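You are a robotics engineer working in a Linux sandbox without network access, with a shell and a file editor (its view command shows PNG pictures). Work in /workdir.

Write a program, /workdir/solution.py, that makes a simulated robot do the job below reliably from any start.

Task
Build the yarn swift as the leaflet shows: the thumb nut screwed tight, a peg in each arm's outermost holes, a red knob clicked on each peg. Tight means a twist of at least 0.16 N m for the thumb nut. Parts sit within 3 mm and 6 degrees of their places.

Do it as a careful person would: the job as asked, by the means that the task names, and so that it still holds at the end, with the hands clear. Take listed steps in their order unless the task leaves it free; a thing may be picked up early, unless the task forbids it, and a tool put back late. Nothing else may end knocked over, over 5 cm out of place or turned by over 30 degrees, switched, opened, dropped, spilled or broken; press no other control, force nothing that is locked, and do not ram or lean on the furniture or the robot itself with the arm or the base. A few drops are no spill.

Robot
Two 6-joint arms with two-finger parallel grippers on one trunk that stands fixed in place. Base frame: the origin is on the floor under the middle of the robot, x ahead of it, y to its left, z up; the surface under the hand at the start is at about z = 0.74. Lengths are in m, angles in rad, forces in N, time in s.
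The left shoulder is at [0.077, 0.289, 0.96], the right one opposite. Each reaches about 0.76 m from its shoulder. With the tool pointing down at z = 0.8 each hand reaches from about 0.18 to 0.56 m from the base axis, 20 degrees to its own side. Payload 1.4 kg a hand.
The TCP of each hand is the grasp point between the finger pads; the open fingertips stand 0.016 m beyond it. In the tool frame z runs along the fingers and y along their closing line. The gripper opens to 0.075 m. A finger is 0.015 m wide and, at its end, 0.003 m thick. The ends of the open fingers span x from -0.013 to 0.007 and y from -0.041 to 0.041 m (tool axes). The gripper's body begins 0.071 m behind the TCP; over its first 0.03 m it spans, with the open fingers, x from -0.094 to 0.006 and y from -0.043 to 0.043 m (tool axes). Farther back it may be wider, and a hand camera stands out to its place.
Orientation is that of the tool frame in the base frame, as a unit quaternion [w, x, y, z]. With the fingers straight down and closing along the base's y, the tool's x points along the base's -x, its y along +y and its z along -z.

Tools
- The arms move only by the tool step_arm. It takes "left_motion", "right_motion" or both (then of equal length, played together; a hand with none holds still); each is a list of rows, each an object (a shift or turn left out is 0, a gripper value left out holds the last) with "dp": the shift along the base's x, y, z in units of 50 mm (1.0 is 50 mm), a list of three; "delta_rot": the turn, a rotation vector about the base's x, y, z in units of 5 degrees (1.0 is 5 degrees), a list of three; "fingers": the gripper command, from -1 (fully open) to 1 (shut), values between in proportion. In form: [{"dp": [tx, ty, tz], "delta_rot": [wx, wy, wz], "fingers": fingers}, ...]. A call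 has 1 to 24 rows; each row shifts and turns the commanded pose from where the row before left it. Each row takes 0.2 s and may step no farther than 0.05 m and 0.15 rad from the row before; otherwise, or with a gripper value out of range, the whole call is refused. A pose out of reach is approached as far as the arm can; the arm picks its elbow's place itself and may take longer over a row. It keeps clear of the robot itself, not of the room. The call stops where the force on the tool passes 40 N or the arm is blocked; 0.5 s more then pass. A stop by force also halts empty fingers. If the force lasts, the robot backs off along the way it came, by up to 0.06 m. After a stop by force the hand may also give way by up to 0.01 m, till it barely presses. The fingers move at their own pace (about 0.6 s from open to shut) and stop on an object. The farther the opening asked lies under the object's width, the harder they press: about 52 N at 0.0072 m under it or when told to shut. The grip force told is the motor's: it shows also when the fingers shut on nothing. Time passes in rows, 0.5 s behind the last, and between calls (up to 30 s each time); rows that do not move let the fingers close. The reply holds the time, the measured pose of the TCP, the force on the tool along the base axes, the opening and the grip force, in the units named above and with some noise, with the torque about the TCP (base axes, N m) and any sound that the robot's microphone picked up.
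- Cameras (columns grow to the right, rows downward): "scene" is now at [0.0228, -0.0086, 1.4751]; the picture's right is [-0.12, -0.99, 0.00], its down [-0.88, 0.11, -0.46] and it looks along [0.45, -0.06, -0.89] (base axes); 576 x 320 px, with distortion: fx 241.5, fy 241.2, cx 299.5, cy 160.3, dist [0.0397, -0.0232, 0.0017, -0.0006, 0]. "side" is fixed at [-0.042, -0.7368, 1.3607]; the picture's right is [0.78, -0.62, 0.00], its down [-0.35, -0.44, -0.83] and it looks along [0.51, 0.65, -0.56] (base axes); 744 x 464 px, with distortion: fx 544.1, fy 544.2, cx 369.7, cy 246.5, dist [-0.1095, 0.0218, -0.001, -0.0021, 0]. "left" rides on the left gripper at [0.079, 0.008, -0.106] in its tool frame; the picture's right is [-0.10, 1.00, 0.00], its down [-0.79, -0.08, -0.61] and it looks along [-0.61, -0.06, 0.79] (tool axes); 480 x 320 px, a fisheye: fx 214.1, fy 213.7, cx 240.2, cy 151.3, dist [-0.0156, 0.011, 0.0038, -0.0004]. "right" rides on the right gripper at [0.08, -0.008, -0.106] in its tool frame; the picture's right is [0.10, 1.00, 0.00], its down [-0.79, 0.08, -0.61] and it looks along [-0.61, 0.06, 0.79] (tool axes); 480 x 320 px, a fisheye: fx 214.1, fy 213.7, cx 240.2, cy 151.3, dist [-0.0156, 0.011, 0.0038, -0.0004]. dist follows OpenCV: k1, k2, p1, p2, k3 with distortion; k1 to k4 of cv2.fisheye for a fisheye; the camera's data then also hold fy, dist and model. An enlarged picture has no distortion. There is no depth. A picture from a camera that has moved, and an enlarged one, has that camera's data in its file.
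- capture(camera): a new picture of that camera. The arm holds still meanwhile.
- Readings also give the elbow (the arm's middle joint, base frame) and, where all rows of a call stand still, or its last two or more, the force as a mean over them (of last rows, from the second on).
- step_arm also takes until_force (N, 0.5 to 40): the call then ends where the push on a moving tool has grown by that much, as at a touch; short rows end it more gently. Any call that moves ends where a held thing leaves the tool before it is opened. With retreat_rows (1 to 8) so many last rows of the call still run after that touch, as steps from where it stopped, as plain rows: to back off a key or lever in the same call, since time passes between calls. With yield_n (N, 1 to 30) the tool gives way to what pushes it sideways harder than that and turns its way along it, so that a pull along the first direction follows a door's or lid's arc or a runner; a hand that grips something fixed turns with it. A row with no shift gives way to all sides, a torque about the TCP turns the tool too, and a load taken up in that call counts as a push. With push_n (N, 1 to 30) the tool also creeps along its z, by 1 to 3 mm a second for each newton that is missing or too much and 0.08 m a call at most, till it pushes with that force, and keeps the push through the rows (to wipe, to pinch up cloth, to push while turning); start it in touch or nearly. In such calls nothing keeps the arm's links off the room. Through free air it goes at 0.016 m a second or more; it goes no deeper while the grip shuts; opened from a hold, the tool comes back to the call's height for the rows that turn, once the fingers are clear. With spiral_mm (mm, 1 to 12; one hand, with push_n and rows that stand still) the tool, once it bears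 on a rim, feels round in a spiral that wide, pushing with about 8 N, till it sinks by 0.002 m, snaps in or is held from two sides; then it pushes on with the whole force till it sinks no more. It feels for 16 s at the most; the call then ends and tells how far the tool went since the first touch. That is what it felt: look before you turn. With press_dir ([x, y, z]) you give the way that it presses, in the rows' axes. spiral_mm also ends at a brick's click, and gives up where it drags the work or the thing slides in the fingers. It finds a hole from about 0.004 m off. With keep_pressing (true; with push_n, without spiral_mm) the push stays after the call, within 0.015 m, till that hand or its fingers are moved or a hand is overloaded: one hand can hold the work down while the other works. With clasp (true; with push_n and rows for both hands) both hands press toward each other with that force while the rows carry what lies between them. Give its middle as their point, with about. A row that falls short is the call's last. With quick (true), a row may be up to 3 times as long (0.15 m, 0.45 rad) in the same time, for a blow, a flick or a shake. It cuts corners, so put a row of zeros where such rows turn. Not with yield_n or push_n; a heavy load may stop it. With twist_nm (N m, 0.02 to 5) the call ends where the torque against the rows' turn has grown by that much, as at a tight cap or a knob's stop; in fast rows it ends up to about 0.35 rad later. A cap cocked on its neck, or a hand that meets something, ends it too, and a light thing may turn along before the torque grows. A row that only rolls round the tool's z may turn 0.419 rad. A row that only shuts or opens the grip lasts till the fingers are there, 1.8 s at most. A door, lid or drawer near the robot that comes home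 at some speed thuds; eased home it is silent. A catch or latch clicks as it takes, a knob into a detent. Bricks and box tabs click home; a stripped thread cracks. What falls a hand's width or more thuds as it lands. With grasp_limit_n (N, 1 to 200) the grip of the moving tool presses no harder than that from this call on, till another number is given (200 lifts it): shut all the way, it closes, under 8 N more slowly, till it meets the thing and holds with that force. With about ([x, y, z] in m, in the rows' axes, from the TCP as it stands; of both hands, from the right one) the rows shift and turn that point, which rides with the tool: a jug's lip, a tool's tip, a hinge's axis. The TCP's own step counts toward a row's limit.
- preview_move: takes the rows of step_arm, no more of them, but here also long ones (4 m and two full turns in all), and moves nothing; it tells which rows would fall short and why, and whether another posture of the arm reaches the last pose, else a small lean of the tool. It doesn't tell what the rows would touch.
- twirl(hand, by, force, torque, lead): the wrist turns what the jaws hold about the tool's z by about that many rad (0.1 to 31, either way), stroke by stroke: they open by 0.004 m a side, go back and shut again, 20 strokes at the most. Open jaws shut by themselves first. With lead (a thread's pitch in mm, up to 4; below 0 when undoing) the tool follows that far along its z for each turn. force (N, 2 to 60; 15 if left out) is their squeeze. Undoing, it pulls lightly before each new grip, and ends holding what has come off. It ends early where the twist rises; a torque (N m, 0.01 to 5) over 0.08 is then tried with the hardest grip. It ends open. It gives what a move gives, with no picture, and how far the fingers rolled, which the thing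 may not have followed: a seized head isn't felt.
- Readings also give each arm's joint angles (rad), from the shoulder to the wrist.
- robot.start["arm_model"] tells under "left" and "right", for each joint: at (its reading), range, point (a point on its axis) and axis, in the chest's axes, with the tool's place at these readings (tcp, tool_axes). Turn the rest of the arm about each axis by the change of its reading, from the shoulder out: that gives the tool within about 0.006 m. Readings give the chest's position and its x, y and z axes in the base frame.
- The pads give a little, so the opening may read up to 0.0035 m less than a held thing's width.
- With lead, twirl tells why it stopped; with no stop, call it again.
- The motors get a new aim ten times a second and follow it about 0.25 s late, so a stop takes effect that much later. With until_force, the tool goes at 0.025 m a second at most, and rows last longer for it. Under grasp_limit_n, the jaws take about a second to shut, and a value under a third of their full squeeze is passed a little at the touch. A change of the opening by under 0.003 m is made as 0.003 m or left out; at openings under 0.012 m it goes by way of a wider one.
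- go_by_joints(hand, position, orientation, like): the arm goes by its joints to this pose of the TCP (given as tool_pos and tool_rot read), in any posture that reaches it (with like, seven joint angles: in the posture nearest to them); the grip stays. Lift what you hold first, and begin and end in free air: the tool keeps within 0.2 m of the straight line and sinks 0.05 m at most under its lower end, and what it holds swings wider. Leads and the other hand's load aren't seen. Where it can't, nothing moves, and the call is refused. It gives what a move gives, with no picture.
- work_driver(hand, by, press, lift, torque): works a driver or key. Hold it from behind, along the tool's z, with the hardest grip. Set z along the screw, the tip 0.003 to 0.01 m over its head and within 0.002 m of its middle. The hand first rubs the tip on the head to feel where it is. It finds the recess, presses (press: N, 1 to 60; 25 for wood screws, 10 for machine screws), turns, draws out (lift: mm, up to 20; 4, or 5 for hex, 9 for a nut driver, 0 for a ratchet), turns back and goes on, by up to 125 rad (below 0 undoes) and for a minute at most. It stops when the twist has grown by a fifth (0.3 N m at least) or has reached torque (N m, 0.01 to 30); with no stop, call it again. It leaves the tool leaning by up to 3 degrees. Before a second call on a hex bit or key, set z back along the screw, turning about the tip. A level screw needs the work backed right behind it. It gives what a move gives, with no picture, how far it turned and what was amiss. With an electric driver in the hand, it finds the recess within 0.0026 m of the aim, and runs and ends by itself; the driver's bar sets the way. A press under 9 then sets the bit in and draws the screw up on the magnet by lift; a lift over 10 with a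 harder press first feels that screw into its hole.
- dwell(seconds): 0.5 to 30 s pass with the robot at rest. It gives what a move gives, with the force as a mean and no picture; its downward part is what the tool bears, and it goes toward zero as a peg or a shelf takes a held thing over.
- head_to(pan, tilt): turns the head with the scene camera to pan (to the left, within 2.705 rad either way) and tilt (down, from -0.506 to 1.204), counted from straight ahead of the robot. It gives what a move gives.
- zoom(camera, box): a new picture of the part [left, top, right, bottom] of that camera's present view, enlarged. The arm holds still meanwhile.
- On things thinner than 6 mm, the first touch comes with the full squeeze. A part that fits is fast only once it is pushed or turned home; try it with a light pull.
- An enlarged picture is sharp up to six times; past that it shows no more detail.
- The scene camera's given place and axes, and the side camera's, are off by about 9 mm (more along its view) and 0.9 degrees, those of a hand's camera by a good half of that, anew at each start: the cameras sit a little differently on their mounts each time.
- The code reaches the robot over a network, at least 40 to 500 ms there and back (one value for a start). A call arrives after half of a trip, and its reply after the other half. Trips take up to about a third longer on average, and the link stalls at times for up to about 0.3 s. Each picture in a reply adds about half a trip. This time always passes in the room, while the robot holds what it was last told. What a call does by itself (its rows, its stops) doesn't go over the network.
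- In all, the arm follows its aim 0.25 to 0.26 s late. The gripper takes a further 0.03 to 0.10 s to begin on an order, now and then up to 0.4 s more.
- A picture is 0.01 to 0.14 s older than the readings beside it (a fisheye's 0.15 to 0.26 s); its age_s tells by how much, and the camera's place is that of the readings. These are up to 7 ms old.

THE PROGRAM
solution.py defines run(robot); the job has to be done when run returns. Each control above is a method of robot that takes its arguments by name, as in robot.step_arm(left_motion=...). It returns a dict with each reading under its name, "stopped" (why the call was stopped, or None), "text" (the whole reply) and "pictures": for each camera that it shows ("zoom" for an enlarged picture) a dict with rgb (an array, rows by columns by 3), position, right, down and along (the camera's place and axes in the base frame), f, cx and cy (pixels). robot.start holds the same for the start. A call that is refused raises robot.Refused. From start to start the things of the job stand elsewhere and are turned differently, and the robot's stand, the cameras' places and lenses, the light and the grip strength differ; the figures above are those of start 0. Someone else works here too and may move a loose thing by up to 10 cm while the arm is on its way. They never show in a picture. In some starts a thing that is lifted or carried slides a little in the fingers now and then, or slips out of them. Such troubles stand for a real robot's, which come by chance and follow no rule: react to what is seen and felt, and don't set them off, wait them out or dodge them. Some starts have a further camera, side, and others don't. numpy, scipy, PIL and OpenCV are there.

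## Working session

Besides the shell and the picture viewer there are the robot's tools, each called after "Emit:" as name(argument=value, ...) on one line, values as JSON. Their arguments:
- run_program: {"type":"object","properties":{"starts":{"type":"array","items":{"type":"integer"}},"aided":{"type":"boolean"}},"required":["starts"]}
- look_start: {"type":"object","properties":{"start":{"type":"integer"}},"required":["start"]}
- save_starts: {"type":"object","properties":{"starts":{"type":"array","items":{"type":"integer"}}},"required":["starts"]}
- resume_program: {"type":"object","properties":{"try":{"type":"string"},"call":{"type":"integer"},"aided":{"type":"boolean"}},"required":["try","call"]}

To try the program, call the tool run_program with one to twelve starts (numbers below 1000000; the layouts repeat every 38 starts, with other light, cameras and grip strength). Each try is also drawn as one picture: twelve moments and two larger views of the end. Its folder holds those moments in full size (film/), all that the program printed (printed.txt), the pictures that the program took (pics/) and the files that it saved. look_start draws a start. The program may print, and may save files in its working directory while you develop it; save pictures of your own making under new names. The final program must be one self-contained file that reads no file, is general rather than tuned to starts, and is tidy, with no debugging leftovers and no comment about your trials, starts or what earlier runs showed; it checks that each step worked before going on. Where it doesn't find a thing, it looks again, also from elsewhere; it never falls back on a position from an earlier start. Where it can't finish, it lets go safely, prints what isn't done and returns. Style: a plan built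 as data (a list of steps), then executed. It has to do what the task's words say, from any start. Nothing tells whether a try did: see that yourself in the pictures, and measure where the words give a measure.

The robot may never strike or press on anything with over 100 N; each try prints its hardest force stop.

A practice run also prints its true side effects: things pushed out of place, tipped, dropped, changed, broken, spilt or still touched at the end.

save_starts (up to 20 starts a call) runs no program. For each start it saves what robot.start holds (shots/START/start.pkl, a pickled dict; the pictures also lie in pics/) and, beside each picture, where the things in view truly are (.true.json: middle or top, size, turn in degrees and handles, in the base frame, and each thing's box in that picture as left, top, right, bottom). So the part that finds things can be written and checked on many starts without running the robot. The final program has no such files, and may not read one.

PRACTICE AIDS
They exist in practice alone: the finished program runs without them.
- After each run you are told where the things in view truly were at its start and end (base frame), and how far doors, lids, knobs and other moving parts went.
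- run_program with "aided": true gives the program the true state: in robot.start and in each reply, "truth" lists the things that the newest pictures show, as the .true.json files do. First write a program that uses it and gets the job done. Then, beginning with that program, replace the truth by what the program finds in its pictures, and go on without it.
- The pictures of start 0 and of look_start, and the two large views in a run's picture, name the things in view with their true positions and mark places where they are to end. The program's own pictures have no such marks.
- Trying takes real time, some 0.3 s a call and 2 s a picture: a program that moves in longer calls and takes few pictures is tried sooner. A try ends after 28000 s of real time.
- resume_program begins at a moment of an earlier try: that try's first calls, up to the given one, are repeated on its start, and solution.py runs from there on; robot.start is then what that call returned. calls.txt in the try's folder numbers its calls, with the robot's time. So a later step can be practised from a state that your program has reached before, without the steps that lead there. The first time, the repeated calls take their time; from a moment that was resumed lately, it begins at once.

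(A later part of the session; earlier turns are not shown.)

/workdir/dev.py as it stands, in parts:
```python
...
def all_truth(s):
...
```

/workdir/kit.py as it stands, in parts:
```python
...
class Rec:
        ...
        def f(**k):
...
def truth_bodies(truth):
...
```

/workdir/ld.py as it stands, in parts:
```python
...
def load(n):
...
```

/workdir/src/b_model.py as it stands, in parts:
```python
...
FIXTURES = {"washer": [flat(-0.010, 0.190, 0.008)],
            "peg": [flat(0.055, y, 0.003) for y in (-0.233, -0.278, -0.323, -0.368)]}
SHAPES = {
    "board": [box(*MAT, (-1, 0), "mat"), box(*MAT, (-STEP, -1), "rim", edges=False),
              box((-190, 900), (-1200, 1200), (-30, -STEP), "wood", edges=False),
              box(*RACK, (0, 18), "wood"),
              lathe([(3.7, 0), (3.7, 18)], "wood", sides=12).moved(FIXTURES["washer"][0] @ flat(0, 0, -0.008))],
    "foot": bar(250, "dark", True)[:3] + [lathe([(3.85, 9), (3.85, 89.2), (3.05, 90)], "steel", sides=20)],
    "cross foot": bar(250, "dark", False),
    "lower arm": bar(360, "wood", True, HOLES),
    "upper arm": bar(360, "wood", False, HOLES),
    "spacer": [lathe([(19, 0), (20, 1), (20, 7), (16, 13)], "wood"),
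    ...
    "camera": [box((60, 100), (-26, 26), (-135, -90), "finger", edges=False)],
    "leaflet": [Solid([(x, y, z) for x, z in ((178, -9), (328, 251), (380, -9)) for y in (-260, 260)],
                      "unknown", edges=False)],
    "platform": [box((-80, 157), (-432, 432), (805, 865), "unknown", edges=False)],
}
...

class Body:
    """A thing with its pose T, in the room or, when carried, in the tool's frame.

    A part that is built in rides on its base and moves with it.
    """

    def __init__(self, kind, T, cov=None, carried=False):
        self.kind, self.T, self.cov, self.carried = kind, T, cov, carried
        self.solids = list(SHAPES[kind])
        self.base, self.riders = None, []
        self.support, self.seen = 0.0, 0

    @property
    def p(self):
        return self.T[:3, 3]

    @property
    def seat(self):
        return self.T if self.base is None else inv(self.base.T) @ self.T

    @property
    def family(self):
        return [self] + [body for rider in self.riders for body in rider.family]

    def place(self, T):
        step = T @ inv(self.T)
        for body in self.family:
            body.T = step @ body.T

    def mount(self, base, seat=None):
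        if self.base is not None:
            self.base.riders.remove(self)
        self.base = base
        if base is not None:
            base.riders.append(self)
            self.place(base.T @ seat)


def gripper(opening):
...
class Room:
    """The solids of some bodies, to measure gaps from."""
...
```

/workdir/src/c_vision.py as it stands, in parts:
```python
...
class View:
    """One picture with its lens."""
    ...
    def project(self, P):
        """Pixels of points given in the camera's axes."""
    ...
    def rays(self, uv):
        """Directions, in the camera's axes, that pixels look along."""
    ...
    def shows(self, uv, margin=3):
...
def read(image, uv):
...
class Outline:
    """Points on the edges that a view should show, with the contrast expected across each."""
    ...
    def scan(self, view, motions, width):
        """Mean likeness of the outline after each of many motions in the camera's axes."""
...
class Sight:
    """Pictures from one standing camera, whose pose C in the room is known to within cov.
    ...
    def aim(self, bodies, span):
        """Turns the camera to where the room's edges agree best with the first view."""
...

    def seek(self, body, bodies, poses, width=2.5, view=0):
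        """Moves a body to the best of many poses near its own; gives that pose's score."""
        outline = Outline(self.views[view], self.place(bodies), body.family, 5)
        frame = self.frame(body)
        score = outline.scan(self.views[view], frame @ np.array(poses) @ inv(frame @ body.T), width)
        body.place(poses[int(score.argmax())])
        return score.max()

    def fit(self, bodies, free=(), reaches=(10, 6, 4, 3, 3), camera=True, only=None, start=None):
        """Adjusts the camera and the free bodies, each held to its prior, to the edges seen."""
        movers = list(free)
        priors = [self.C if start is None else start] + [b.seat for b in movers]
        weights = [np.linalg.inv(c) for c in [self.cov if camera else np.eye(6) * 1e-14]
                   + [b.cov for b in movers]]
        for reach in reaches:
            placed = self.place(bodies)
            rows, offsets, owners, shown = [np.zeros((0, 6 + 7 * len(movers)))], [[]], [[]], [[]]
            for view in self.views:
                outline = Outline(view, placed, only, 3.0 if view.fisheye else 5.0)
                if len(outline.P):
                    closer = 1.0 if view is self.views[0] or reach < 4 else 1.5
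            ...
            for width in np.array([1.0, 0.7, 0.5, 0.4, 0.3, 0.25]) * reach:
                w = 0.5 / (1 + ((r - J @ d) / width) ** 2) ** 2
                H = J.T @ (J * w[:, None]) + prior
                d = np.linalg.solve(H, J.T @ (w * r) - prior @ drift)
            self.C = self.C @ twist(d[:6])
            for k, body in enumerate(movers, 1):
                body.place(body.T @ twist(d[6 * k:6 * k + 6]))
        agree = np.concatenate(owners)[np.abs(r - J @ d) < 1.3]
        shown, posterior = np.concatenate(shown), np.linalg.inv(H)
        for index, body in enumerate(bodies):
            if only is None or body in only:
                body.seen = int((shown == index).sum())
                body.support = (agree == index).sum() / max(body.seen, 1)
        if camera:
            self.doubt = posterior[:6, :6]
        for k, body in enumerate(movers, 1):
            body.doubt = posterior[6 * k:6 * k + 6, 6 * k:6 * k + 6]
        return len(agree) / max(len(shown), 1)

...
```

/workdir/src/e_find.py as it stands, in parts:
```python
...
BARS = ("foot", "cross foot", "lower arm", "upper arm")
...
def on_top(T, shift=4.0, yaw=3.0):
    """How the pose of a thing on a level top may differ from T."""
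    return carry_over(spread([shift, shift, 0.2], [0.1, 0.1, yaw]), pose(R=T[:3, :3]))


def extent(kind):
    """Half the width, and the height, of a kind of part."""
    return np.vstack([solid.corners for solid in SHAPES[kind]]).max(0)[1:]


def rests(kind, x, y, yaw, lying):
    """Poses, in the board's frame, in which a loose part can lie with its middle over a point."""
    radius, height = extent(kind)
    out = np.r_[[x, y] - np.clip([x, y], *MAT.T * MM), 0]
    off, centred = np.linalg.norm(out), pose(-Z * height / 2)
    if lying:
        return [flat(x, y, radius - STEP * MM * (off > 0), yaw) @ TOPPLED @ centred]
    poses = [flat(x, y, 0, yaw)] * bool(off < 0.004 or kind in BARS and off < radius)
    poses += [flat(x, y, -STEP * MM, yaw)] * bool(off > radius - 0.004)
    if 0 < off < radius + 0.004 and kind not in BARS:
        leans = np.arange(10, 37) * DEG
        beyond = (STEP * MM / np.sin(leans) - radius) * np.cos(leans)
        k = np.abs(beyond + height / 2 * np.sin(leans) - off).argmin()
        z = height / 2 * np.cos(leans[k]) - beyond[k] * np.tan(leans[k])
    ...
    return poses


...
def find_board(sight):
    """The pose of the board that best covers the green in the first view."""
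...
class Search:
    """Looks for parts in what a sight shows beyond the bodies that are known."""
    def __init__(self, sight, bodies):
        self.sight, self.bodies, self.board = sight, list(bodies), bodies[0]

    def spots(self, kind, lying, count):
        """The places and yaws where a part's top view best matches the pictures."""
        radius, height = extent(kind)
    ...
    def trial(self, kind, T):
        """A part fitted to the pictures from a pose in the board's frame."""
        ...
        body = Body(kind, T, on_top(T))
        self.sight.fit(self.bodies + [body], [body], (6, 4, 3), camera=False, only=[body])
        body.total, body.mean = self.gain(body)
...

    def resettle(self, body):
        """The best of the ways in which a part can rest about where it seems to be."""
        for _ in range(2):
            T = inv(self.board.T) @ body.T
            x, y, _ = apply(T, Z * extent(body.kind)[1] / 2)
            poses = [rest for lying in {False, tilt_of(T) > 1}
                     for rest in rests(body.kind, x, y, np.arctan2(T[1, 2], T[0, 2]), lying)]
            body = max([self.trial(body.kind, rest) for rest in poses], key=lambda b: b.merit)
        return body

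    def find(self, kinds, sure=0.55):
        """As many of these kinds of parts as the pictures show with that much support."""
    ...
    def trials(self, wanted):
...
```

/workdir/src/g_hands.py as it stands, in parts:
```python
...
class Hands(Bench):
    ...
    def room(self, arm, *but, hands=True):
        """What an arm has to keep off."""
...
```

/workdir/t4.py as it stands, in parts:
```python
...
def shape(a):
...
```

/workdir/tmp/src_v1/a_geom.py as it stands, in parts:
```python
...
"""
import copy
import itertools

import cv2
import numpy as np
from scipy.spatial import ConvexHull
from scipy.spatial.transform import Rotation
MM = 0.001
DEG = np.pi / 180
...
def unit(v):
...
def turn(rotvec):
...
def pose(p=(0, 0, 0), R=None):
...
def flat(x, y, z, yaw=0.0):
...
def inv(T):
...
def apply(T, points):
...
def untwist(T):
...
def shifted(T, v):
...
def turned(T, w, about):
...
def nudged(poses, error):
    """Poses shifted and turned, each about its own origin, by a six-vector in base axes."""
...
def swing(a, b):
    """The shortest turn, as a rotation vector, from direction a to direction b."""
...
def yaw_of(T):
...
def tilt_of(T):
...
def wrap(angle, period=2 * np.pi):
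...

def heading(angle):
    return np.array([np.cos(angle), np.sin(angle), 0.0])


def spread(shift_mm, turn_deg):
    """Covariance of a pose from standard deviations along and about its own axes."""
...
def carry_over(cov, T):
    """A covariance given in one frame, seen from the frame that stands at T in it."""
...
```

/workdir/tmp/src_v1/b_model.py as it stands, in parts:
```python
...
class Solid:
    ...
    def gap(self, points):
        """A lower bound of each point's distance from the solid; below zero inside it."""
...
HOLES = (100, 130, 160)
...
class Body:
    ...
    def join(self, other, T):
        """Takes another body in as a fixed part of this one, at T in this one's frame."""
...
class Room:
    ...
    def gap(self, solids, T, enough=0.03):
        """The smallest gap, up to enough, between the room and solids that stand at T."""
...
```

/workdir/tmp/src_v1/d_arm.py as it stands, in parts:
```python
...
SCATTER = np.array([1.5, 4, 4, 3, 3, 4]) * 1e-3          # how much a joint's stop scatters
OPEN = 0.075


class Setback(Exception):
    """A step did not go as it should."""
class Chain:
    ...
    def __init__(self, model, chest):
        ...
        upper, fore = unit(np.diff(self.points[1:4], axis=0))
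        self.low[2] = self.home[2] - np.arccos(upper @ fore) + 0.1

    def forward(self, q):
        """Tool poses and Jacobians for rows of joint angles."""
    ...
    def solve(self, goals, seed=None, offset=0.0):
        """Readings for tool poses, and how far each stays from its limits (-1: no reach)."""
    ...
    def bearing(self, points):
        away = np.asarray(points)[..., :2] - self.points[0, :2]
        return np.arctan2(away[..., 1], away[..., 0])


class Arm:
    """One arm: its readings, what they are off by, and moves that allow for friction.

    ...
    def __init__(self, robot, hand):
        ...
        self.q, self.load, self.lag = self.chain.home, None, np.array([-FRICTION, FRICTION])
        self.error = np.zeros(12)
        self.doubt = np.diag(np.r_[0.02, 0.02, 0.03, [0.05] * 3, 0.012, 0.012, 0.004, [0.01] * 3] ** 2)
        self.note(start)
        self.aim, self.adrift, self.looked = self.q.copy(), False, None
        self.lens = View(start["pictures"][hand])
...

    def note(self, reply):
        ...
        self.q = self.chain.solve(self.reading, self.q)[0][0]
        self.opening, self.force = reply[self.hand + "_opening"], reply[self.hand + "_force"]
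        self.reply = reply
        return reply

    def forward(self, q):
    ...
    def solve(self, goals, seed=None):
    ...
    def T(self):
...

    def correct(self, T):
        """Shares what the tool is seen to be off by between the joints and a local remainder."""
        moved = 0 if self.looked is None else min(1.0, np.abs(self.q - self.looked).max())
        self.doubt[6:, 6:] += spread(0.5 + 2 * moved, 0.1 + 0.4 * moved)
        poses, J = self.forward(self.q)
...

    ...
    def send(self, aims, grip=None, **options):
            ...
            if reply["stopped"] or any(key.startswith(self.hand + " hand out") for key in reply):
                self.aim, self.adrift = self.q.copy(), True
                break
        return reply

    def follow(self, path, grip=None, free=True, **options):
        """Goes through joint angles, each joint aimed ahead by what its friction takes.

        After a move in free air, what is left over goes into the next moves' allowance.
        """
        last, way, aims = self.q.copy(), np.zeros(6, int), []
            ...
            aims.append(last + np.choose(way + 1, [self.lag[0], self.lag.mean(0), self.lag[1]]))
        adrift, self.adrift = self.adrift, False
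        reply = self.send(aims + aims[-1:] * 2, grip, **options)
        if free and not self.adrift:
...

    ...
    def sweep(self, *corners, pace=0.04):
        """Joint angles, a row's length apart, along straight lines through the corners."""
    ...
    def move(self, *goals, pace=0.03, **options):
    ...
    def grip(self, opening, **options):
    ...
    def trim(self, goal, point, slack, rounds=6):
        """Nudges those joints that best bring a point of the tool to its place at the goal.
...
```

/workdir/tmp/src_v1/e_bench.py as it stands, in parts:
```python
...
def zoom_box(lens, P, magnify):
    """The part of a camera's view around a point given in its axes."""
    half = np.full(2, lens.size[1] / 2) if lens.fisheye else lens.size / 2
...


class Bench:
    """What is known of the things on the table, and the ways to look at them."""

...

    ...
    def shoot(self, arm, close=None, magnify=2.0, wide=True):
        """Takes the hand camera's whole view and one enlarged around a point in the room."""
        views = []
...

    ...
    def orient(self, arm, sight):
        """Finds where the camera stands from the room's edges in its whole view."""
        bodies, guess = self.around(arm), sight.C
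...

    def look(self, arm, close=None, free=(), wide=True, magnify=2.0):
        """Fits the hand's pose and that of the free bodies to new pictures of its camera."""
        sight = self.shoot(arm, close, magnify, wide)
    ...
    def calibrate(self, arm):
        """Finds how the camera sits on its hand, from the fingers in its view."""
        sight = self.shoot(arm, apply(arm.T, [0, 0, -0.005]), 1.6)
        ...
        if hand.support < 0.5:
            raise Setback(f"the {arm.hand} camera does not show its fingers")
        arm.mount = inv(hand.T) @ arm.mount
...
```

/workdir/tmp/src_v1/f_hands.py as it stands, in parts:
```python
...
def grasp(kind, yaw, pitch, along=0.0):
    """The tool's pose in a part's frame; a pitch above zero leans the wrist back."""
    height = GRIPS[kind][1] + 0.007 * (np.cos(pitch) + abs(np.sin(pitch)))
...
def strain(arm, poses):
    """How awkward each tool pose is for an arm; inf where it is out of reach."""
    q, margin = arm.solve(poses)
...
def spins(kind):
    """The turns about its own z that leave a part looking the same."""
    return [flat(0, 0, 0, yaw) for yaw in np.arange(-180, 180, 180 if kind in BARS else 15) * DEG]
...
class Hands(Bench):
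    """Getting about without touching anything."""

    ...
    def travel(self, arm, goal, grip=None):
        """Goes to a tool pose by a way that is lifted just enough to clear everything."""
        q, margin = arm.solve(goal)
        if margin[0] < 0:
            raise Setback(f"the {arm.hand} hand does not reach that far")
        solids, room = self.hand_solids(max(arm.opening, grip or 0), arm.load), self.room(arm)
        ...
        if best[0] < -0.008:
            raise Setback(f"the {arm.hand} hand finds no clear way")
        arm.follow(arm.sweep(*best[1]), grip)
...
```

```bash
cd /workdir; python3 - <<'E'
p='src/b_model.py'; s=open(p).read()
s=s.replace('''    A part that is built in rides on its base and moves with it.
    """

    def __init__(self, kind, T, cov=None, carried=False):
        self.kind, self.T, self.cov, self.carried = kind, T, cov, carried
        self.solids = list(SHAPES[kind])
        self.base, self.riders = None, []
''','''    A part that is built in rides on its base and moves with it; home is its place there,
    or in the hand.
    """

    def __init__(self, kind, T, cov=None, carried=False):
        self.kind, self.T, self.cov, self.carried = kind, T, cov, carried
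        self.solids = list(SHAPES[kind])
        self.base, self.home, self.riders = None, None, []
''')
s=s.replace('''    @property
    def family(self):''','''    @property
    def middle(self):
        return apply(self.T, Z * extent(self.kind)[1] / 2)

    @property
    def expected(self):
        return self.seat if self.home is None else spun_like(self.home, self.seat)

    @property
    def chain(self):
        """The body and all that it rides on."""
        return [self] + (self.base.chain if self.base else [])

    @property
    def family(self):''')
s=s.replace('''        self.base = base
        if base''','''        self.base, self.home = base, seat
        if base''')
s=s.replace('''class Body:''','''def extent(kind):
    """Half the width, and the height, of a kind of part."""
    return np.vstack([solid.corners for solid in SHAPES[kind]]).max(0)[1:]


class Body:''')
s=s.replace("for y in (-260, 260)]","for y in (-235, 235)]")
open(p,'w').write(s)

p='src/a_geom.py'; s=open(p).read()
s=s.replace('''def heading(''','''def spun_like(T, other, step=1e-9):
    """A pose turned about its own z, by whole steps, to be as like another as it can."""
    return T @ flat(0, 0, 0, step * np.round(yaw_of(inv(T) @ other) / step))


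def heading(''')
open(p,'w').write(s)

p='src/c_vision.py'; s=open(p).read()
s=s.replace("+ [b.seat for b in movers]\n","+ [b.expected for b in movers]\n",1)
a=s.index("    def seek(self"); b=s.index("    def fit(self")
s=s[:a]+'''    def seek(self, body, bodies, axis, about, turns, span, pace=0.002):
        """Moves a body to where it best agrees with the first view: turned about an axis by
        any of these angles, and shifted across that axis by up to span."""
        view, frame, start, best = self.views[0], self.frame(body), body.T, (-np.inf,)
        steps = np.arange(-span, span + 1e-9, pace)
        shifts = np.array(list(itertools.product(steps, steps))) @ np.eye(3)[axis == 0]
        width = max(2.0, view.f[0] * pace / np.linalg.norm(apply(frame, about)))
        for group in np.array_split(turns, int(np.ptp(turns) / 0.28) + 1):
            body.place(turned(start, axis * group.mean(), about))
            poses = np.repeat([turned(start, axis * angle, about) for angle in group], len(shifts), 0)
            poses[:, :3, 3] += np.tile(shifts, (len(group), 1))
            outline = Outline(view, self.place(bodies), body.family, 6)
            score = outline.scan(view, frame @ poses @ inv(frame @ body.T), width)
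            score -= 0.03 * np.add.outer(np.abs(group), np.linalg.norm(shifts, axis=1) / (span + pace)).ravel()
            best = max(best, (score.max(), poses[score.argmax()]), key=lambda b: b[0])
        body.place(best[1])

'''+s[b:]
s=s.replace('''        shown, posterior = np.concatenate(shown), np.linalg.inv(H)
''','''        shown = np.concatenate(shown)
''')
s=s.replace('''        if camera:
            self.doubt = posterior[:6, :6]
        for k, body in enumerate(movers, 1):
            body.doubt = posterior[6 * k:6 * k + 6, 6 * k:6 * k + 6]
''','')
open(p,'w').write(s)

p='src/e_find.py'; s=open(p).read()
a=s.index("def extent(kind)"); b=s.index("def rests")
s=s[:a]+s[b:]
s=s.replace("spread([shift, shift, 0.2], [0.1, 0.1, yaw])","spread([shift, shift, 0.02], [0.01, 0.01, yaw])")
s=s.replace('''    if lying:
        return [flat(x, y, radius''','''    held = [T for T in FIXTURES.get(kind, []) if np.hypot(*(T[:2, 3] - (x, y))) < 0.012]
    if held or kind == "peg" and not lying:
        return held
    if lying:
        return [flat(x, y, radius''')
s=s.replace('''            T = inv(self.board.T) @ body.T
            x, y, _ = apply(T, Z * extent(body.kind)[1] / 2)
''','''            T = inv(self.board.T) @ body.T
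            x, y, _ = apply(inv(self.board.T), body.middle)
''')
s=s.replace("body = max([self.trial(body.kind, rest) for rest in poses], key=lambda b: b.merit)","body = max([self.trial(body.kind, T) for T in poses], key=lambda b: b.merit, default=body)")
s=s.replace("self.bodies + [body], [body], (6, 4, 3), camera=False, only=[body])","self.bodies + [body], [body], (6, 4, 3), camera=False, only=[body])")
s=s.replace('''        self.sight, self.bodies, self.board = sight, list(bodies), bodies[0]''','''        self.sight, self.bodies, self.board = sight, list(bodies), bodies[0]''')
open(p,'w').write(s)

p='src/d_arm.py'; s=open(p).read()
s=s.replace('''OPEN = 0.075
''','''STIFFNESS = np.array([80, 80, 80, 10, 10, 10])           # N m for each rad that a joint trails
OPEN = 0.075
''')
s=s.replace('''        self.low[2] = self.home[2] - np.arccos(upper @ fore) + 0.1
''','''        self.low[1:3] = -0.2, self.home[2] - np.arccos(upper @ fore) + 0.1
''')
s=s.replace('''                self.aim, self.adrift = self.q.copy(), True
                break
        return reply
''','''                self.aim, self.adrift = self.q.copy(), True
                break
        if self.load is not None and self.opening < 0.006:
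            kind, self.load = self.load.kind, None
            raise Setback(f"the {kind} has left the fingers")
        return reply
''')
s=s.replace('''    def follow(self, path, grip=None, free=True, **options):
        """Goes through joint angles, each joint aimed ahead by what its friction takes.

        After a move in free air, what is left over goes into the next moves' allowance.
        """''','''    def follow(self, path, grip=None, free=True, push=0.0, **options):
        """Goes through joint angles, each joint aimed ahead by what its friction takes,
        and by what makes the tool press down with the force push.

        After a move in free air, what is left over goes into the next moves' allowance.
        """''')
s=s.replace('''        adrift, self.adrift = self.adrift, False
        reply = self.send(aims + aims[-1:] * 2, grip, **options)''','''        aims = list(aims - np.reshape(push, (-1, 1)) * self.forward(np.array(path))[1][:, 2] / STIFFNESS)
        adrift, self.adrift = self.adrift, False
        reply = self.send(aims + aims[-1:] * 2, grip, **options)''')
open(p,'w').write(s)
E
cat > src/f_bench.py <<'E'


# --------------------------------------------------------------------------- looking

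KIT = [*BARS, "spacer", "washer", "nut"] + ["peg", "knob"] * 4
PADS = np.array([-1, 0, 9]) * MM                          # the middle of the pads, in the tool's axes
IN_HAND = spread([2, 0.5, 2], [0.7, 3, 0.7])             # how a part may sit between the fingers
PLAY = {"lower arm": spread(0.4, [2, 2, 3]), "upper arm": spread(0.3, 0.7),     # and on its base
        "peg": spread([0.3, 0.3, 1], [1.2, 1.2, 0.1]), "nut": spread([0.4, 0.4, 1.5], 0.1)}


def zoom_box(lens, P, magnify):
    """The part of a camera's view around a point given in its axes."""
    half = (np.full(2, lens.size[1]) if lens.fisheye else lens.size) / 2 / magnify
    middle = np.clip(lens.project(P), half, lens.size - half)
    return [int(round(v)) for v in (*(middle - half), *(middle + half))]


class Bench:
    """What is known of the things on the table, and the ways to look at them."""

    def __init__(self, robot):
        self.robot = robot
        self.arms = [Arm(robot, hand) for hand in ("left", "right")]
        self.bodies = []
        self.platform = Body("platform", pose())
        self.head_error = pose()

    def all(self, kind):
        return [body for body in self.bodies if body.kind == kind]

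    def one(self, kind):
        if not self.all(kind):
            raise Setback(f"the {kind} is not to be seen")
        return self.all(kind)[0]

    def built(self, kind):
        return [body for body in self.all(kind) if body.base is not None]

    def missing(self):
        """The kinds of the parts that are neither on the table nor in a hand."""
        known = self.bodies + [arm.load for arm in self.arms if arm.load]
        return list((Counter(KIT) - Counter(body.kind for body in known)).elements())

    def forget(self, body):
        self.bodies = [other for other in self.bodies if other not in body.family]
        body.mount(None)

    def around(self, arm=None):
        hand = [gripper(arm.opening)] + [arm.load] * bool(arm.load) if arm else []
        return self.bodies + [self.platform] + hand

    def adjust(self, sight, bodies, free):
        """Fits the camera and the free bodies; searches about for those that do not agree."""
        def fit():
            for body in free:
                body.cov = (carry_over(IN_HAND, body.T) if body.carried
                            else PLAY[body.kind] if body.base else on_top(body.T))
            return sight.fit(bodies, free, (7, 5, 4, 3, 3), only=[b for b in bodies if b.kind != "gripper"])

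        agreement = fit()
        for body in sorted(free, key=lambda b: len(b.chain)):
            if body.seen < 20 or body.support > 0.42 or body.base and body.kind not in BARS:
                continue
            before = (sight.C, body.support, [(b, b.T, b.home, b.support) for b in bodies])
            if body.carried:
                sight.seek(body, bodies, Y, PADS, np.arange(-40, 41, 4) * DEG, 0.012)
                body.home = body.T
            else:
                turns = np.arange(-45, 46, 1.5) * DEG if body.kind in BARS else np.zeros(1)
                sight.seek(body, bodies, Z, body.p, turns, 0.0 if body.base else 0.021, 0.003)
            again = fit()
            if body.support > before[1] + 0.1:
                agreement = again
            else:
                sight.C = before[0]
                for other, other.T, other.home, other.support in before[2]:
                    pass
        return agreement

    def overview(self):
        """Pictures of the head's camera: the whole, and each half of the board enlarged."""
        view = View(self.robot.capture(camera="scene")["pictures"]["scene"])
        sight = Sight([view], view.T @ self.head_error, spread(9, 1))
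        board = self.bodies[0].T if self.bodies else find_board(sight)
        if board is None:
            raise Setback("the board is not to be seen")
        for side in (1, -1):
            corners = list(itertools.product((-0.2, 0.21), (-0.04 * side, 0.46 * side), (0, 0.04)))
            uv = view.project(apply(inv(sight.C) @ board, corners))
            part = zoom_box(view, view.rays([(uv.min(0) + uv.max(0)) / 2])[0],
                            max(1.5, (view.size / np.ptp(uv, axis=0)).min()))
            sight.views.append(View(self.robot.zoom(camera="scene", box=part)["pictures"]["zoom"]))
        if not self.bodies:
            first = [Body("board", board)]
            first += Search(sight, first + [self.platform]).find(BARS, 0.35)
            for body in first:
                body.cov = on_top(body.T, 15, 2)
            if sight.fit(first + [self.platform], first, (8, 6, 4, 3, 3)) < 0.45:
                raise Setback("the board does not look as it should")
            self.bodies, self.head_error = first[:1], inv(view.T) @ sight.C
        return sight

    def shoot(self, arm, close=None, wide=True, magnify=2.0):
        """Takes the hand camera's whole view and one enlarged around a point in the room."""
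        views = []
        if wide:
            views.append(View(self.robot.capture(camera=arm.hand)["pictures"][arm.hand]))
        if close is not None:
            part = zoom_box(arm.lens, apply(inv(arm.T @ arm.mount), close), magnify)
            views.append(View(self.robot.zoom(camera=arm.hand, box=part)["pictures"]["zoom"]))
        moved = arm.since_look()
        return Sight(views, arm.T @ arm.mount, spread(1 + 4 * moved, 0.3 + 1.5 * moved), arm.mount)

    def orient(self, arm, sight):
        """Finds where the camera stands from the room's edges in its whole view."""
        bodies, guess, tries = self.around(arm), sight.C, []
        for span in (max(2 * np.sqrt(sight.cov[3, 3]), 2 * DEG), 7 * DEG, 12 * DEG):
            sight.C = guess
            sight.aim(bodies, span)
            tries.append((sight.fit(bodies, (), (9, 6, 4), only=self.bodies, start=guess), sight.C))
            if tries[-1][0] > 0.45:
                break
        sight.C = max(tries, key=lambda t: t[0])[1]

    def look(self, arm, close=None, free=(), wide=False):
        """Fits the hand's pose and that of the free bodies to new pictures of its camera."""
        far = arm.since_look() > 0.15
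        sight, bodies = self.shoot(arm, close, wide or far or close is None), self.around(arm)
        if far:
            self.orient(arm, sight)
        if arm.load in free and (wide or far):
            before = arm.load.T
            sight.seek(arm.load, bodies, Y, PADS, np.arange(-8, 9, 4) * DEG, 0.012)
            if np.linalg.norm(arm.load.p - before[:3, 3]) > 0.0045:
                arm.load.home = arm.load.T
        if self.adjust(sight, bodies, list(free)) < 0.2:
            raise Setback(f"the {arm.hand} camera does not show what it should")
        arm.correct(sight.C @ inv(arm.mount))
        return sight

    def calibrate(self, arm):
        """Finds how the camera sits on its hand, from the fingers in its view."""
        sight = self.shoot(arm, apply(arm.T, [0, 0, -0.005]), magnify=1.6)
        self.orient(arm, sight)
        hand = gripper(arm.opening)
        sight.seek(hand, self.bodies + [hand], Z, PADS, np.zeros(1), 0.016)
        sight.fit(self.bodies + [hand], [hand], (8, 6, 4, 3, 2), camera=False, only=[hand])
        if hand.support < 0.45:
            raise Setback(f"the {arm.hand} camera does not show its fingers")
        sight.mount = arm.mount = inv(hand.T) @ arm.mount
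        arm.correct(sight.C @ inv(arm.mount))
        return sight

    def inspect(self, arm, part):
        """Looks at a loose part from close by, and finds it anew if it is not where it was."""
        before = part.T
        sight = self.look(arm, part.middle, [part], wide=True)
        search = Search(sight, [body for body in self.around(arm) if body is not part])
        best = search.trial(part.kind, inv(search.board.T) @ part.T)
        if part.kind not in BARS:
            best = search.resettle(best)
        if part.kind in BARS or best.support < 0.4 or best.total < 15:
            best = max([best] + search.trials([part.kind]), key=lambda body: body.merit)
        if best.support < 0.25 or best.total < 10:
            self.forget(part)
            raise Setback(f"the {part.kind} is not where it was")
        part.T = spun_like(best.T, before, np.pi if part.kind in BARS else 1e-9)
E
python3 - <<'E'
p='/workdir/src/d_arm.py'; s=open(p).read()
s=s.replace('''    def correct(self, T):''','''    def since_look(self):
        """How far the joints have gone since the hand was last seen, at most 1; 4 before that."""
        return 4.0 if self.looked is None else min(1.0, np.abs(self.q - self.looked).max())

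    def correct(self, T):''')
s=s.replace("        moved = 0 if self.looked is None else min(1.0, np.abs(self.q - self.looked).max())\n","        moved = min(1.0, self.since_look())\n")
open(p,'w').write(s)
p='/workdir/src/a_geom.py'; s=open(p).read()
s=s.replace("import itertools\n","import functools\nimport itertools\nfrom collections import Counter, namedtuple\n")
open(p,'w').write(s)
E
```

```text
(no output)
```

```bash
cd /workdir; python3 - <<'E'
p='src/f_bench.py'; s=open(p).read()
s=s.replace('''            before = (sight.C, body.support, [(b, b.T, b.home, b.support) for b in bodies])
''','''            camera, support, states = sight.C, body.support, [dict(vars(b)) for b in bodies]
''')
s=s.replace('''            if body.support > before[1] + 0.1:
                agreement = again
            else:
                sight.C = before[0]
                for other, other.T, other.home, other.support in before[2]:
                    pass
''','''            if body.support > support + 0.1:
                agreement = again
            else:
                sight.C = camera
                for other, state in zip(bodies, states):
                    vars(other).update(state)
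''')
open(p,'w').write(s)
p='src/d_arm.py'; s=open(p).read()
s=s.replace('''        self.opening, self.force = reply[self.hand + "_opening"], reply[self.hand + "_force"]
        self.reply = reply
''','''        self.opening, self.twist = reply[self.hand + "_opening"], reply[self.hand + "_torque"][2]
        self.heard += str(reply.get("heard") or "")
''')
s=s.replace("        self.error = np.zeros(12)\n","        self.error, self.heard = np.zeros(12), \"\"\n")
s=s.replace("self.aim, self.adrift, self.looked = self.q.copy(), False, None","self.aim, self.adrift, self.looked, self.calibrated = self.q.copy(), False, None, False")
open(p,'w').write(s)
p='src/a_geom.py'; s=open(p).read()
s=s.replace("import copy\n","import contextlib\nimport copy\n").replace("import ConvexHull","import ConvexHull, cKDTree")
open(p,'w').write(s)
E
cat > src/g_hands.py <<'E'


# --------------------------------------------------------------------------- choosing grasps

DOWN = np.diag([-1.0, 1.0, -1.0])
RAISE = np.array([0, -1, 0, 1, 0, 0])                     # lifts the tool and leaves its lean
PARK = {"left": (0.25, 0.36, 1.02), "right": (0.25, -0.38, 1.02)}
# where a hand looks from, in the board's frame: x, y to its own side, and its turn inward
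VANTAGES = ((-0.1, 0.22, 70), (-0.1, 0.08, 20), (-0.08, 0.33, 0), (-0.02, 0.25, -50))
# kind: width between the fingers, height of the fingertips over the part's underside
GRIPS = {**{kind: (0.030, 0.003) for kind in BARS}, "spacer": (0.040, 0.003), "washer": (0.034, -0.003),
         "nut": (0.027, 0.005), "peg": (0.014, 0.045), "knob": (0.024, 0.0025)}
GAPE, HOVER = 0.016, 0.05                                 # room round a part, and over it for a look
Plan = namedtuple("Plan", "cost arm part stance at seat put", defaults=[None] * 6)


def hand_solids(opening, load=None):
    solids = gripper(opening).solids + SHAPES["camera"]
    return solids + ([solid.moved(load.T) for solid in load.solids] if load else [])


def grasp(kind, pitch, along=0.0):
    """The tool's pose in a part's frame; a pitch above zero leans the wrist back."""
    height = GRIPS[kind][1] + 0.007 * (np.cos(pitch) + abs(np.sin(pitch)))
    return pose((along, 0, height), turn(-Y * pitch) @ DOWN) @ pose(-PADS)


@functools.cache
def grasps(kind):
    """Costs of the ways to hold a kind of part, and these ways."""
    if kind in BARS:
        offsets = {"foot": (38, 55, -38), "lower arm": (25, 35, -25, -35, -45)}.get(kind, (28, 38, -38, -48))
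        ways = [(0.002 * pitch ** 2 + 0.02 * abs(along) + (along < 0), grasp(kind, pitch * DEG, along * MM))
                for pitch in range(-8, 33, 8) for along in offsets]
    else:
        ways = [(0.002 * (pitch - 8) ** 2 + 1.5 * (abs(pitch) > 40), grasp(kind, pitch * DEG))
                for pitch in range(-44, 45, 8)]
    part = Room([Body(kind, pose())])
    ways = [way for way in ways if part.gap(SHAPES["gripper"] + SHAPES["camera"], way[1]) > 0.004]
    return tuple(map(np.array, zip(*ways)))


def spins(kind):
    """The turns about its own z that leave a part looking the same."""
    return [flat(0, 0, 0, yaw) for yaw in np.arange(0, 360, 180 if kind in BARS else 15) * DEG]


def strain(arm, poses):
    """How awkward each tool pose is for an arm; inf where it is out of reach."""
    q, margin = arm.solve(poses)
    room = np.minimum(q - arm.chain.low, arm.chain.high - q)
    cost = 0.1 * q[:, 5] ** 2 + (0.05 / np.maximum(room, 0.01)).sum(1) + 0.3 / np.maximum(room[:, 2], 0.01)
    cost[(margin < 0.06) | (room[:, 2] < 0.33)] = np.inf
    read_poses = arm.chain.forward(q)[0]
    for k in np.flatnonzero(np.isfinite(cost) & (read_poses[:, 0, 3] < 0.33)):
        if (SHAPES["platform"][0].gap(apply(read_poses[k], HAND_POINTS)) < PLATFORM_GAP).any():
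            cost[k] = np.inf
    return cost.reshape(np.shape(poses)[:-2])


HAND_POINTS = np.vstack([solid.samples[::2] for solid in hand_solids(0.045)])
PLATFORM_GAP = np.where(HAND_POINTS[:, 0] > 0.05, 0.01, 0.021)       # the camera may come closer


@contextlib.contextmanager
def supposing(body, T):
    before = body.T
    body.place(T)
    try:
        yield
    finally:
        body.place(before)


class Hands(Bench):
    """Getting about without touching anything."""

    def room(self, *but, arm=None):
        """What a hand has to keep off; given an arm, the other hand is part of it."""
        things = [body for body in self.around() if body not in but]
        things += [Body("leaflet", board.T) for board in self.all("board")]
        for other in self.arms:
            if arm not in (None, other):
                things.append(Body("gripper", other.T))
                things[-1].solids = hand_solids(other.opening, other.load)
        return Room(things)

    def clutter(self, *but, above=0.003):
        """A function that tells how far points are, seen from above, from what stands on the board."""
        points = np.vstack([solid.samples for solid in self.room(*but).solids])
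        tree = cKDTree(points[points[:, 2] > TOP + above, :2])
        return lambda where: tree.query(np.asarray(where)[..., :2])[0]

    def travel(self, arm, goal, grip=None):
        """Goes to a tool pose by a way that is lifted just enough to clear everything."""
        q, margin = arm.solve(goal)
        if margin[0] < 0:
            raise Setback(f"the {arm.hand} hand does not reach that far")
        solids, room = hand_solids(max(arm.opening, grip or 0), arm.load), self.room(arm=arm)
        ends = np.array([arm.q, q[0]])
        poses, J = arm.forward(ends)
        heights, rates = poses[:, 2, 3], np.maximum(J[:, 2] @ RAISE, 0.1)
        allowed = np.array([room.gap(solids, T) - 0.002 for T in poses])
        best = (-np.inf,)
        for level in np.arange(heights.min(), heights.max() + 0.2, 0.02):
            high = ends + np.outer(np.maximum(level - heights, 0) / rates, RAISE)
            high = np.clip(high, np.minimum(arm.chain.low + 0.03, ends), np.maximum(arm.chain.high - 0.03, ends))
            corners = [c for c, end in zip(high, ends) if np.abs(c - end).max() > 1e-3] + [ends[1]]
            short = 0.0
            for T in arm.forward(arm.sweep(*corners, pace=0.015))[0]:
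                away = np.linalg.norm(poses[:, :3, 3] - T[:3, 3], axis=1)
                need = min(0.018, *(allowed + 0.2 * np.maximum(away - 0.03, 0)))
                short = min(short, room.gap(solids, T, need) - need)
                if short <= best[0]:
                    break
            best = max(best, (short, corners), key=lambda way: way[0])
            if short == 0:
                break
        if best[0] < -0.008:
            raise Setback(f"the {arm.hand} hand finds no clear way")
        arm.follow(arm.sweep(*best[1]), grip)
        if np.linalg.norm(arm.T[:3, 3] - goal[:3, 3]) > 0.025:
            raise Setback(f"the {arm.hand} hand did not arrive")

    def park(self, but=None):
        """Takes the hands out of the way."""
        for arm in self.arms:
            place = np.array(PARK[arm.hand])
            if arm is not but and np.linalg.norm(arm.T[:3, 3] - place) > 0.04:
                self.travel(arm, pose(place, turn(Z * arm.chain.bearing(place)) @ DOWN))

    def view_from(self, arm, x, y, inward):
        """Takes an empty hand high over the board and gives what its camera shows."""
        side = 1 if arm.hand == "left" else -1
        place = apply(self.one("board").T, (x, side * y, 0.18))
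        place[0] = max(place[0], 0.3)
        ways = np.array([pose(place, turn(-Z * side * inward * DEG) @ turn(-Y * pitch * DEG) @ DOWN)
                         for pitch in (0, 10, 20, 30)])
        self.park(but=arm)
        self.travel(arm, ways[np.isfinite(strain(arm, ways)).argmax()], OPEN)
        if arm.calibrated:
            return self.look(arm, place * [1, 1, 0] + Z * TOP)
        sight, arm.calibrated = self.calibrate(arm), True
        return sight

    def survey(self):
        """Looks for all parts whose place is not known, from more and more viewpoints."""
        self.park()
        searches = [(self.overview(), None)]
        self.bodies += Search(searches[0][0], self.around()).find(self.missing())
        for vantage, arm in itertools.product(VANTAGES, self.arms):
            if arm.load is None and (self.missing() or not arm.calibrated):
                with contextlib.suppress(Setback):
                    sight = self.view_from(arm, *vantage)
                    self.bodies += Search(sight, self.around(arm)).find(self.missing())
                    searches.append((sight, arm))
        for sight, arm in searches:
            self.bodies += Search(sight, self.around(arm)).find(self.missing(), 0.3)

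    @staticmethod
    def first_clear(poses, costs, opening, rise, room):
        """The cheapest tool pose that the hand can come down to from that much higher."""
        solids = hand_solids(opening)
        for k in np.argsort(costs)[:np.isfinite(costs).sum()]:
            if all(room.gap(solids, shifted(poses[k], Z * rise * t), 0.002) > 0.0012
                   for t in (0, 0.25, 0.6, 1)):
                return costs[k], k
        return np.inf, 0

    @staticmethod
    def places(kind, seats, leans):
        """All poses that put a part on one of the seats: their costs, seats' numbers and poses."""
        radius = extent(kind)[0]
        found = [(cost + 0.003 * lean ** 2, k,
                  T @ spin @ pose(Z * radius * abs(np.sin(lean * DEG)), turn(Y * lean * DEG)))
                 for k, (cost, T) in enumerate(seats) for spin in spins(kind) for lean in leans]
        return map(np.array, zip(*found))

    @staticmethod
    def stances(part):
        """All poses that a part may be taken to have, and the hand's extra roll: with costs."""
        if part.kind in BARS:
            return [(0.01 * roll ** 2, part.T @ spin,
                     pose(Z * 0.02 * abs(np.sin(roll * DEG)), turn(X * roll * DEG)))
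                    for spin in spins(part.kind) for roll in (0, 5, -5, 10, -10, 14, -14, 18, -18)]
        ends = [part.T]
        if part.kind in ("spacer", "nut") and tilt_of(part.T) > 1:
            ends.append(part.T @ pose(Z * extent(part.kind)[1], turn(X * np.pi)))
        return [(0, T @ spin, pose()) for T in ends for spin in spins(part.kind)]

    def choose(self, part, seats, entry, leans=(0,)):
        """The easiest way to take a part and put it on one of the seats, (cost, pose) pairs,
        coming down from the height entry."""
        best, room, width = Plan(np.inf), self.room(part), GRIPS[part.kind][0]
        over = Room([self.platform] + [b for b in self.bodies[1:] if b is not part])
        if not seats or min(over.gap(part.solids, shifted(part.T, Z * z)) for z in (0.015, 0.035)) < 0:
            return best
        grasp_costs, ways = grasps(part.kind)
        place_costs, numbers, places = self.places(part.kind, seats, leans)
        stance_costs, stances, rolls = map(np.array, zip(*self.stances(part)))
        puts, picks = places[None] @ ways[:, None], (stances @ rolls)[None] @ ways[:, None]
        for arm in self.arms:
            put_costs, pick_costs = (
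                costs + strain(arm, poses) + strain(arm, nudged(poses, np.r_[Z * rise, 0, 0, 0]))
                for costs, poses, rise in ((place_costs, puts, entry + 0.02), (stance_costs, picks, HOVER)))
            least = grasp_costs + put_costs.min(1) + pick_costs.min(1)
            for g in np.argsort(least):
                if least[g] >= best.cost:
                    break
                put_cost, k = self.first_clear(puts[g], put_costs[g], width + 0.012, entry, room)
                if grasp_costs[g] + put_cost + pick_costs[g].min() < best.cost:
                    pick_cost, j = self.first_clear(picks[g], pick_costs[g], width + GAPE, HOVER, room)
                    if grasp_costs[g] + put_cost + pick_cost < best.cost:
                        best = Plan(grasp_costs[g] + put_cost + pick_cost, arm, part, stances[j],
                                    picks[g, j], numbers[k], places[k])
        return best

    def choose_put(self, arm, seats, entry, leans=(0,)):
        """The easiest pose on one of the seats for the part that a hand holds."""
        costs, numbers, places = self.places(arm.load.kind, seats, leans)
        puts = places @ inv(arm.load.T)
        costs = costs + strain(arm, puts) + strain(arm, nudged(puts, np.r_[Z * (entry + 0.02), 0, 0, 0]))
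        cost, k = self.first_clear(puts, costs, arm.opening + 0.012, entry, self.room())
        return Plan(cost, arm, arm.load, seat=numbers[k], put=places[k])

    def free_spots(self, part, near):
        """A few places on the board where a part is in nobody's way and easy to take."""
        clutter, board = self.clutter(part), self.one("board").T
        radius, hubs = extent(part.kind)[0], [foot.p for foot in self.all("foot") if foot is not part]
        length = np.ptp(np.vstack([solid.corners for solid in part.solids])[:, 0]) / 2 - radius
        line = np.linspace(-length, length, 13)[:, None] * X
        spots = []
        for x, y, yaw in itertools.product(np.arange(-0.11, 0.15, 0.04), np.arange(-0.36, 0.37, 0.04),
                                           np.arange(0, 180, 15 if part.kind in BARS else 180) * DEG):
            T = board @ flat(x, y, 0, yaw)
            points, local = apply(T, line), apply(flat(x, y, 0, yaw), line)[:, :2] / MM
            if (clutter(points).min() > radius + 0.03 and T[0, 3] > 0.25
                    and ((local > MAT[:, 0]) & (local < MAT[:, 1])).all()
                    and all(np.linalg.norm(T[:3, 3] - hub) > 0.22 for hub in hubs)):
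                reach = min(arm.chain.distance(T[:3, 3]) for arm in self.arms)
                spots.append((3 * np.linalg.norm(T[:3, 3] - near) + 15 * abs(reach - 0.33), T))
        return sorted(spots, key=lambda spot: spot[0])[:12 if part.kind in BARS else 3]
E
cat > src/h_skills.py <<'E'


# --------------------------------------------------------------------------- handling the parts

# kind: what it goes on, its height there, and how far over that it meets bolt, hole or pin
FITS = {"cross foot": ("foot", 0.0, 0.081), "spacer": ("foot", 0.018, 0.072),
        "washer": ("foot", 0.052, 0.038), "lower arm": ("foot", 0.058, 0.032),
        "upper arm": ("lower arm", 0.0, 0.023), "nut": ("foot", 0.0845, 0.0055),
        "peg": ("arms", 0.003, 0.015), "knob": ("peg", 0.082, 0.007)}
LAPPED = ("cross foot", "upper arm")                      # these drop into their base's notch
LEANS = (0, 12, -12, 22, -22)                             # a part set down so askew still falls upright
NUT_HOME, THREAD = 0.076, 0.00125
ROCK = 6 * DEG                                            # how far the arms give way to a push


class Fitter(Hands):
    """Taking, setting down, turning and fitting."""

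    def swift(self):
        """The parts of the swift that can move against each other or the board."""
        return self.all("foot") + self.built("lower arm") + self.built("upper arm")

    def take(self, plan):
        """Picks a part up; gives False, with the hand over it, if it lies otherwise than planned."""
        arm, part, width = plan.arm, plan.part, GRIPS[plan.part.kind][0]
        part.T, offset = plan.stance, inv(plan.stance) @ plan.at
        self.park(but=arm)
        self.travel(arm, shifted(plan.at, Z * HOVER), width + GAPE)
        self.inspect(arm, part)
        change = untwist(inv(plan.stance) @ part.T)
        if np.linalg.norm(change[:3]) > 0.008 or np.linalg.norm(change[3:]) > 6 * DEG:
            return False
        at = part.T @ offset
        arm.move(shifted(at, Z * 0.002), pace=0.015)
        if arm.trim(at, PADS, np.diag([2 * MM, 2 * MM, 1.5 * MM] + [1.5 * DEG] * 3), 5) > 3:
            raise Setback(f"the {arm.hand} hand does not get round the {part.kind}")
        arm.grip(0)
        if not -0.0045 < arm.opening - width < 0.002:
            raise Setback(f"the fingers have not closed on the {part.kind}")
        T = inv(arm.T) @ part.T
        axis = T[:3, 1] if part.kind in BARS else T[:3, 2]
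        T = turned(T, swing(axis, Y * axis if part.kind in BARS else axis - Y * axis), PADS)
        self.forget(part)
        part.T = part.home = shifted(T, -Y * T[1, 3])
        part.carried, arm.load = True, part
        arm.move(shifted(arm.T, Z * 0.035), pace=0.012)
        return True

    def let_go(self, arm, rise):
        part, arm.load = arm.load, None
        part.T, part.carried, part.home = arm.T @ part.T, False, None
        self.bodies.append(part)
        arm.grip(arm.opening + 0.013)
        arm.move(shifted(arm.T, Z * rise), pace=0.02)
        return part

    def set_down(self, arm, seats):
        """Stands the part in a hand on one of some places on the board."""
        part = arm.load
        leans = (0,) if part.kind in BARS else LEANS
        plan = self.choose_put(arm, seats, 0.01, leans) if seats else Plan(np.inf)
        if plan.cost == np.inf:
            raise Setback(f"there is no place to set the {part.kind} down")
        self.travel(arm, shifted(plan.put, Z * 0.03) @ inv(part.T))
        self.look(arm, apply(arm.T, part.middle), [part])
        arm.move(shifted(plan.put, -Z * 0.003) @ inv(part.T), pace=0.01, free=False)
        self.let_go(arm, HOVER)
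        part.T = flat(*part.middle[:2], TOP, yaw_of(part.T))
        self.inspect(arm, part)

    def put_aside(self, arm):
        self.set_down(arm, self.free_spots(arm.load, arm.T[:3, 3]))

    def relocate(self, part):
        """Stands a part that is awkward to take upright on a free spot."""
        spots, leans = self.free_spots(part, part.p), (0,) if part.kind in BARS else LEANS
        plan = self.choose(part, spots, 0.01, leans)
        if plan.cost < np.inf:
            if self.take(plan):
                self.set_down(plan.arm, spots)
            return
        for rotor, angle in itertools.product(self.built("lower arm"), (45, 22, -22, 90)):
            with supposing(rotor, rotor.T @ flat(0, 0, 0, angle * DEG)):
                plan = self.choose(part, spots, 0.01, leans)
            if plan.cost < np.inf:
                self.turn_arms(angle * DEG)
                return self.relocate(part)
        raise Setback(f"no hand can take the {part.kind}")

    def pushes(self, angle):
        """Ways to turn the arms with the side of the shut fingers: costs, hands and tool poses."""
        rotor, sign = self.one("lower arm"), np.sign(angle)
        corners = np.vstack([solid.samples for solid in gripper(0).solids])
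        spokes = yaw_of(rotor.T) + np.arange(0, 4, 1 if self.built("upper arm") else 2) * np.pi / 2
        for arm in self.arms:
            ways, costs = [], []
            for skew, pitch in itertools.product(range(-90, 91, 30), (0, 12, 24)):
                R = turn(Z * (arm.chain.bearing(rotor.p) + skew * DEG)) @ turn(-Y * pitch * DEG) @ DOWN
                points = corners @ R.T
                tips = points[points[:, 2] < points[:, 2].min() + 0.016]
                for spoke, radius in itertools.product(spokes, (0.075, 0.11)):
                    ways.append([])
                    costs.append(0.002 * pitch ** 2 + 0.5 * (radius < 0.1))
                    for step in np.r_[-sign * 0.014 / radius, np.linspace(0, angle, 5)]:
                        out = heading(spoke + step)
                        ahead = sign * np.cross(Z, out)
                        ways[-1].append(pose(rotor.p + radius * out - (0.015 + (tips @ ahead).max()) * ahead
                                             + Z * (0.002 - tips[:, 2].min()), R))
            ways = np.array(ways)
            lifted = nudged(ways[:, [0, -1]], np.r_[Z * 0.04, 0, 0, 0])
            costs = costs + 3 * strain(arm, np.concatenate([ways, lifted], 1)).mean(1)
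            yield from ((cost, arm, way) for cost, way in zip(costs, ways) if cost < np.inf)

    def push_arms(self, angle):
        """Turns the arms in one push; gives False if no hand can."""
        rotor, rooms, solids = self.one("lower arm"), [], hand_solids(0)
        for step in np.r_[0, np.linspace(0, angle, 5)]:
            with supposing(rotor, rotor.T @ flat(0, 0, 0, step)):
                rooms.append(self.room(*self.swift()[1:]))
        for _, arm, way in sorted(self.pushes(angle), key=lambda push: push[0]):
            if arm.load is None and all(room.gap(solids, shifted(T, Z * rise), 0.012) > 0.01
                                        for room, T in zip(rooms, way) for rise in (0, 0.04)):
                break
        else:
            return False
        self.park(but=arm)
        self.travel(arm, shifted(way[0], Z * 0.04), 0)
        before = flat(*rotor.p, yaw_of(rotor.T))
        self.look(arm, free=self.swift())
        if abs(wrap(yaw_of(rotor.T) - yaw_of(before))) < 4 * DEG:
            way = nudged(way, np.r_[rotor.p - before[:3, 3], 0, 0, 0])
            arm.move(way[0], pace=0.015)
            arm.follow(np.vstack([arm.line(*way[1:], pace=0.008)]), free=False)
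            arm.move(shifted(arm.T, unit(way[-2, :3, 3] - way[-1, :3, 3]) * 0.003 + Z * 0.04), pace=0.02)
            rotor.place(flat(*rotor.p, yaw_of(before) + angle))
            self.look(arm, free=self.swift())
        return True

    def turn_arms(self, angle, within=7 * DEG):
        """Turns the arms about the bolt by an angle."""
        rotor, foot = self.one("lower arm"), self.one("foot")
        left, most = angle, 100 * DEG
        goal = yaw_of(rotor.T) - yaw_of(foot.T) + angle
        for _ in range(10):
            if abs(left) < within:
                return
            if not self.push_arms(left / np.ceil(abs(left) / most)):
                most /= 2
            left = wrap(goal - yaw_of(rotor.T) + yaw_of(foot.T))
        raise Setback("the arms do not turn as they should")

    def line_up(self, arm, base, seat, entry):
        """Brings the part in a hand over its seat, so that the shoulder alone lowers it in."""
        part, free = arm.load, [arm.load] + list(dict.fromkeys(self.swift() + base.chain))
        for attempt in range(5):
            self.look(arm, apply(base.T @ seat, Z * entry), free, wide=attempt == 0)
            if base.support < 0.2 and base.seen > 30:
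                raise Setback(f"the {base.kind} is not where it was")
            q = arm.solve(shifted(base.T @ seat, Z * entry) @ inv(part.T), arm.q)[0][0]
            motion = arm.forward(q)[1][0][:, 1]
            motion, rate = motion / motion[2], np.eye(6)[1] / motion[2]
            slack = np.diag([0.6 * MM, 0.6 * MM, 0, DEG, DEG, (1.5 if part.kind in LAPPED else 6) * DEG])
            slack[2], before = 0.002 * motion, arm.q
            left = arm.trim(arm.forward(q + 0.0055 * rate)[0][0], part.p, slack)
            if attempt and left < 1.6 and np.abs(arm.q - before).max() < 0.012:
                break
        return rate

    def insert(self, arm, base, seat):
        """Fits the part in a hand to its seat and lets go of it."""
        part, entry = arm.load, FITS[arm.load.kind][2]
        plan = self.choose_put(arm, [(0, base.T @ seat)], entry)
        if plan.cost == np.inf:
            raise Setback(f"the {arm.hand} hand does not reach the {part.kind}'s place")
        seat = inv(base.T) @ plan.put

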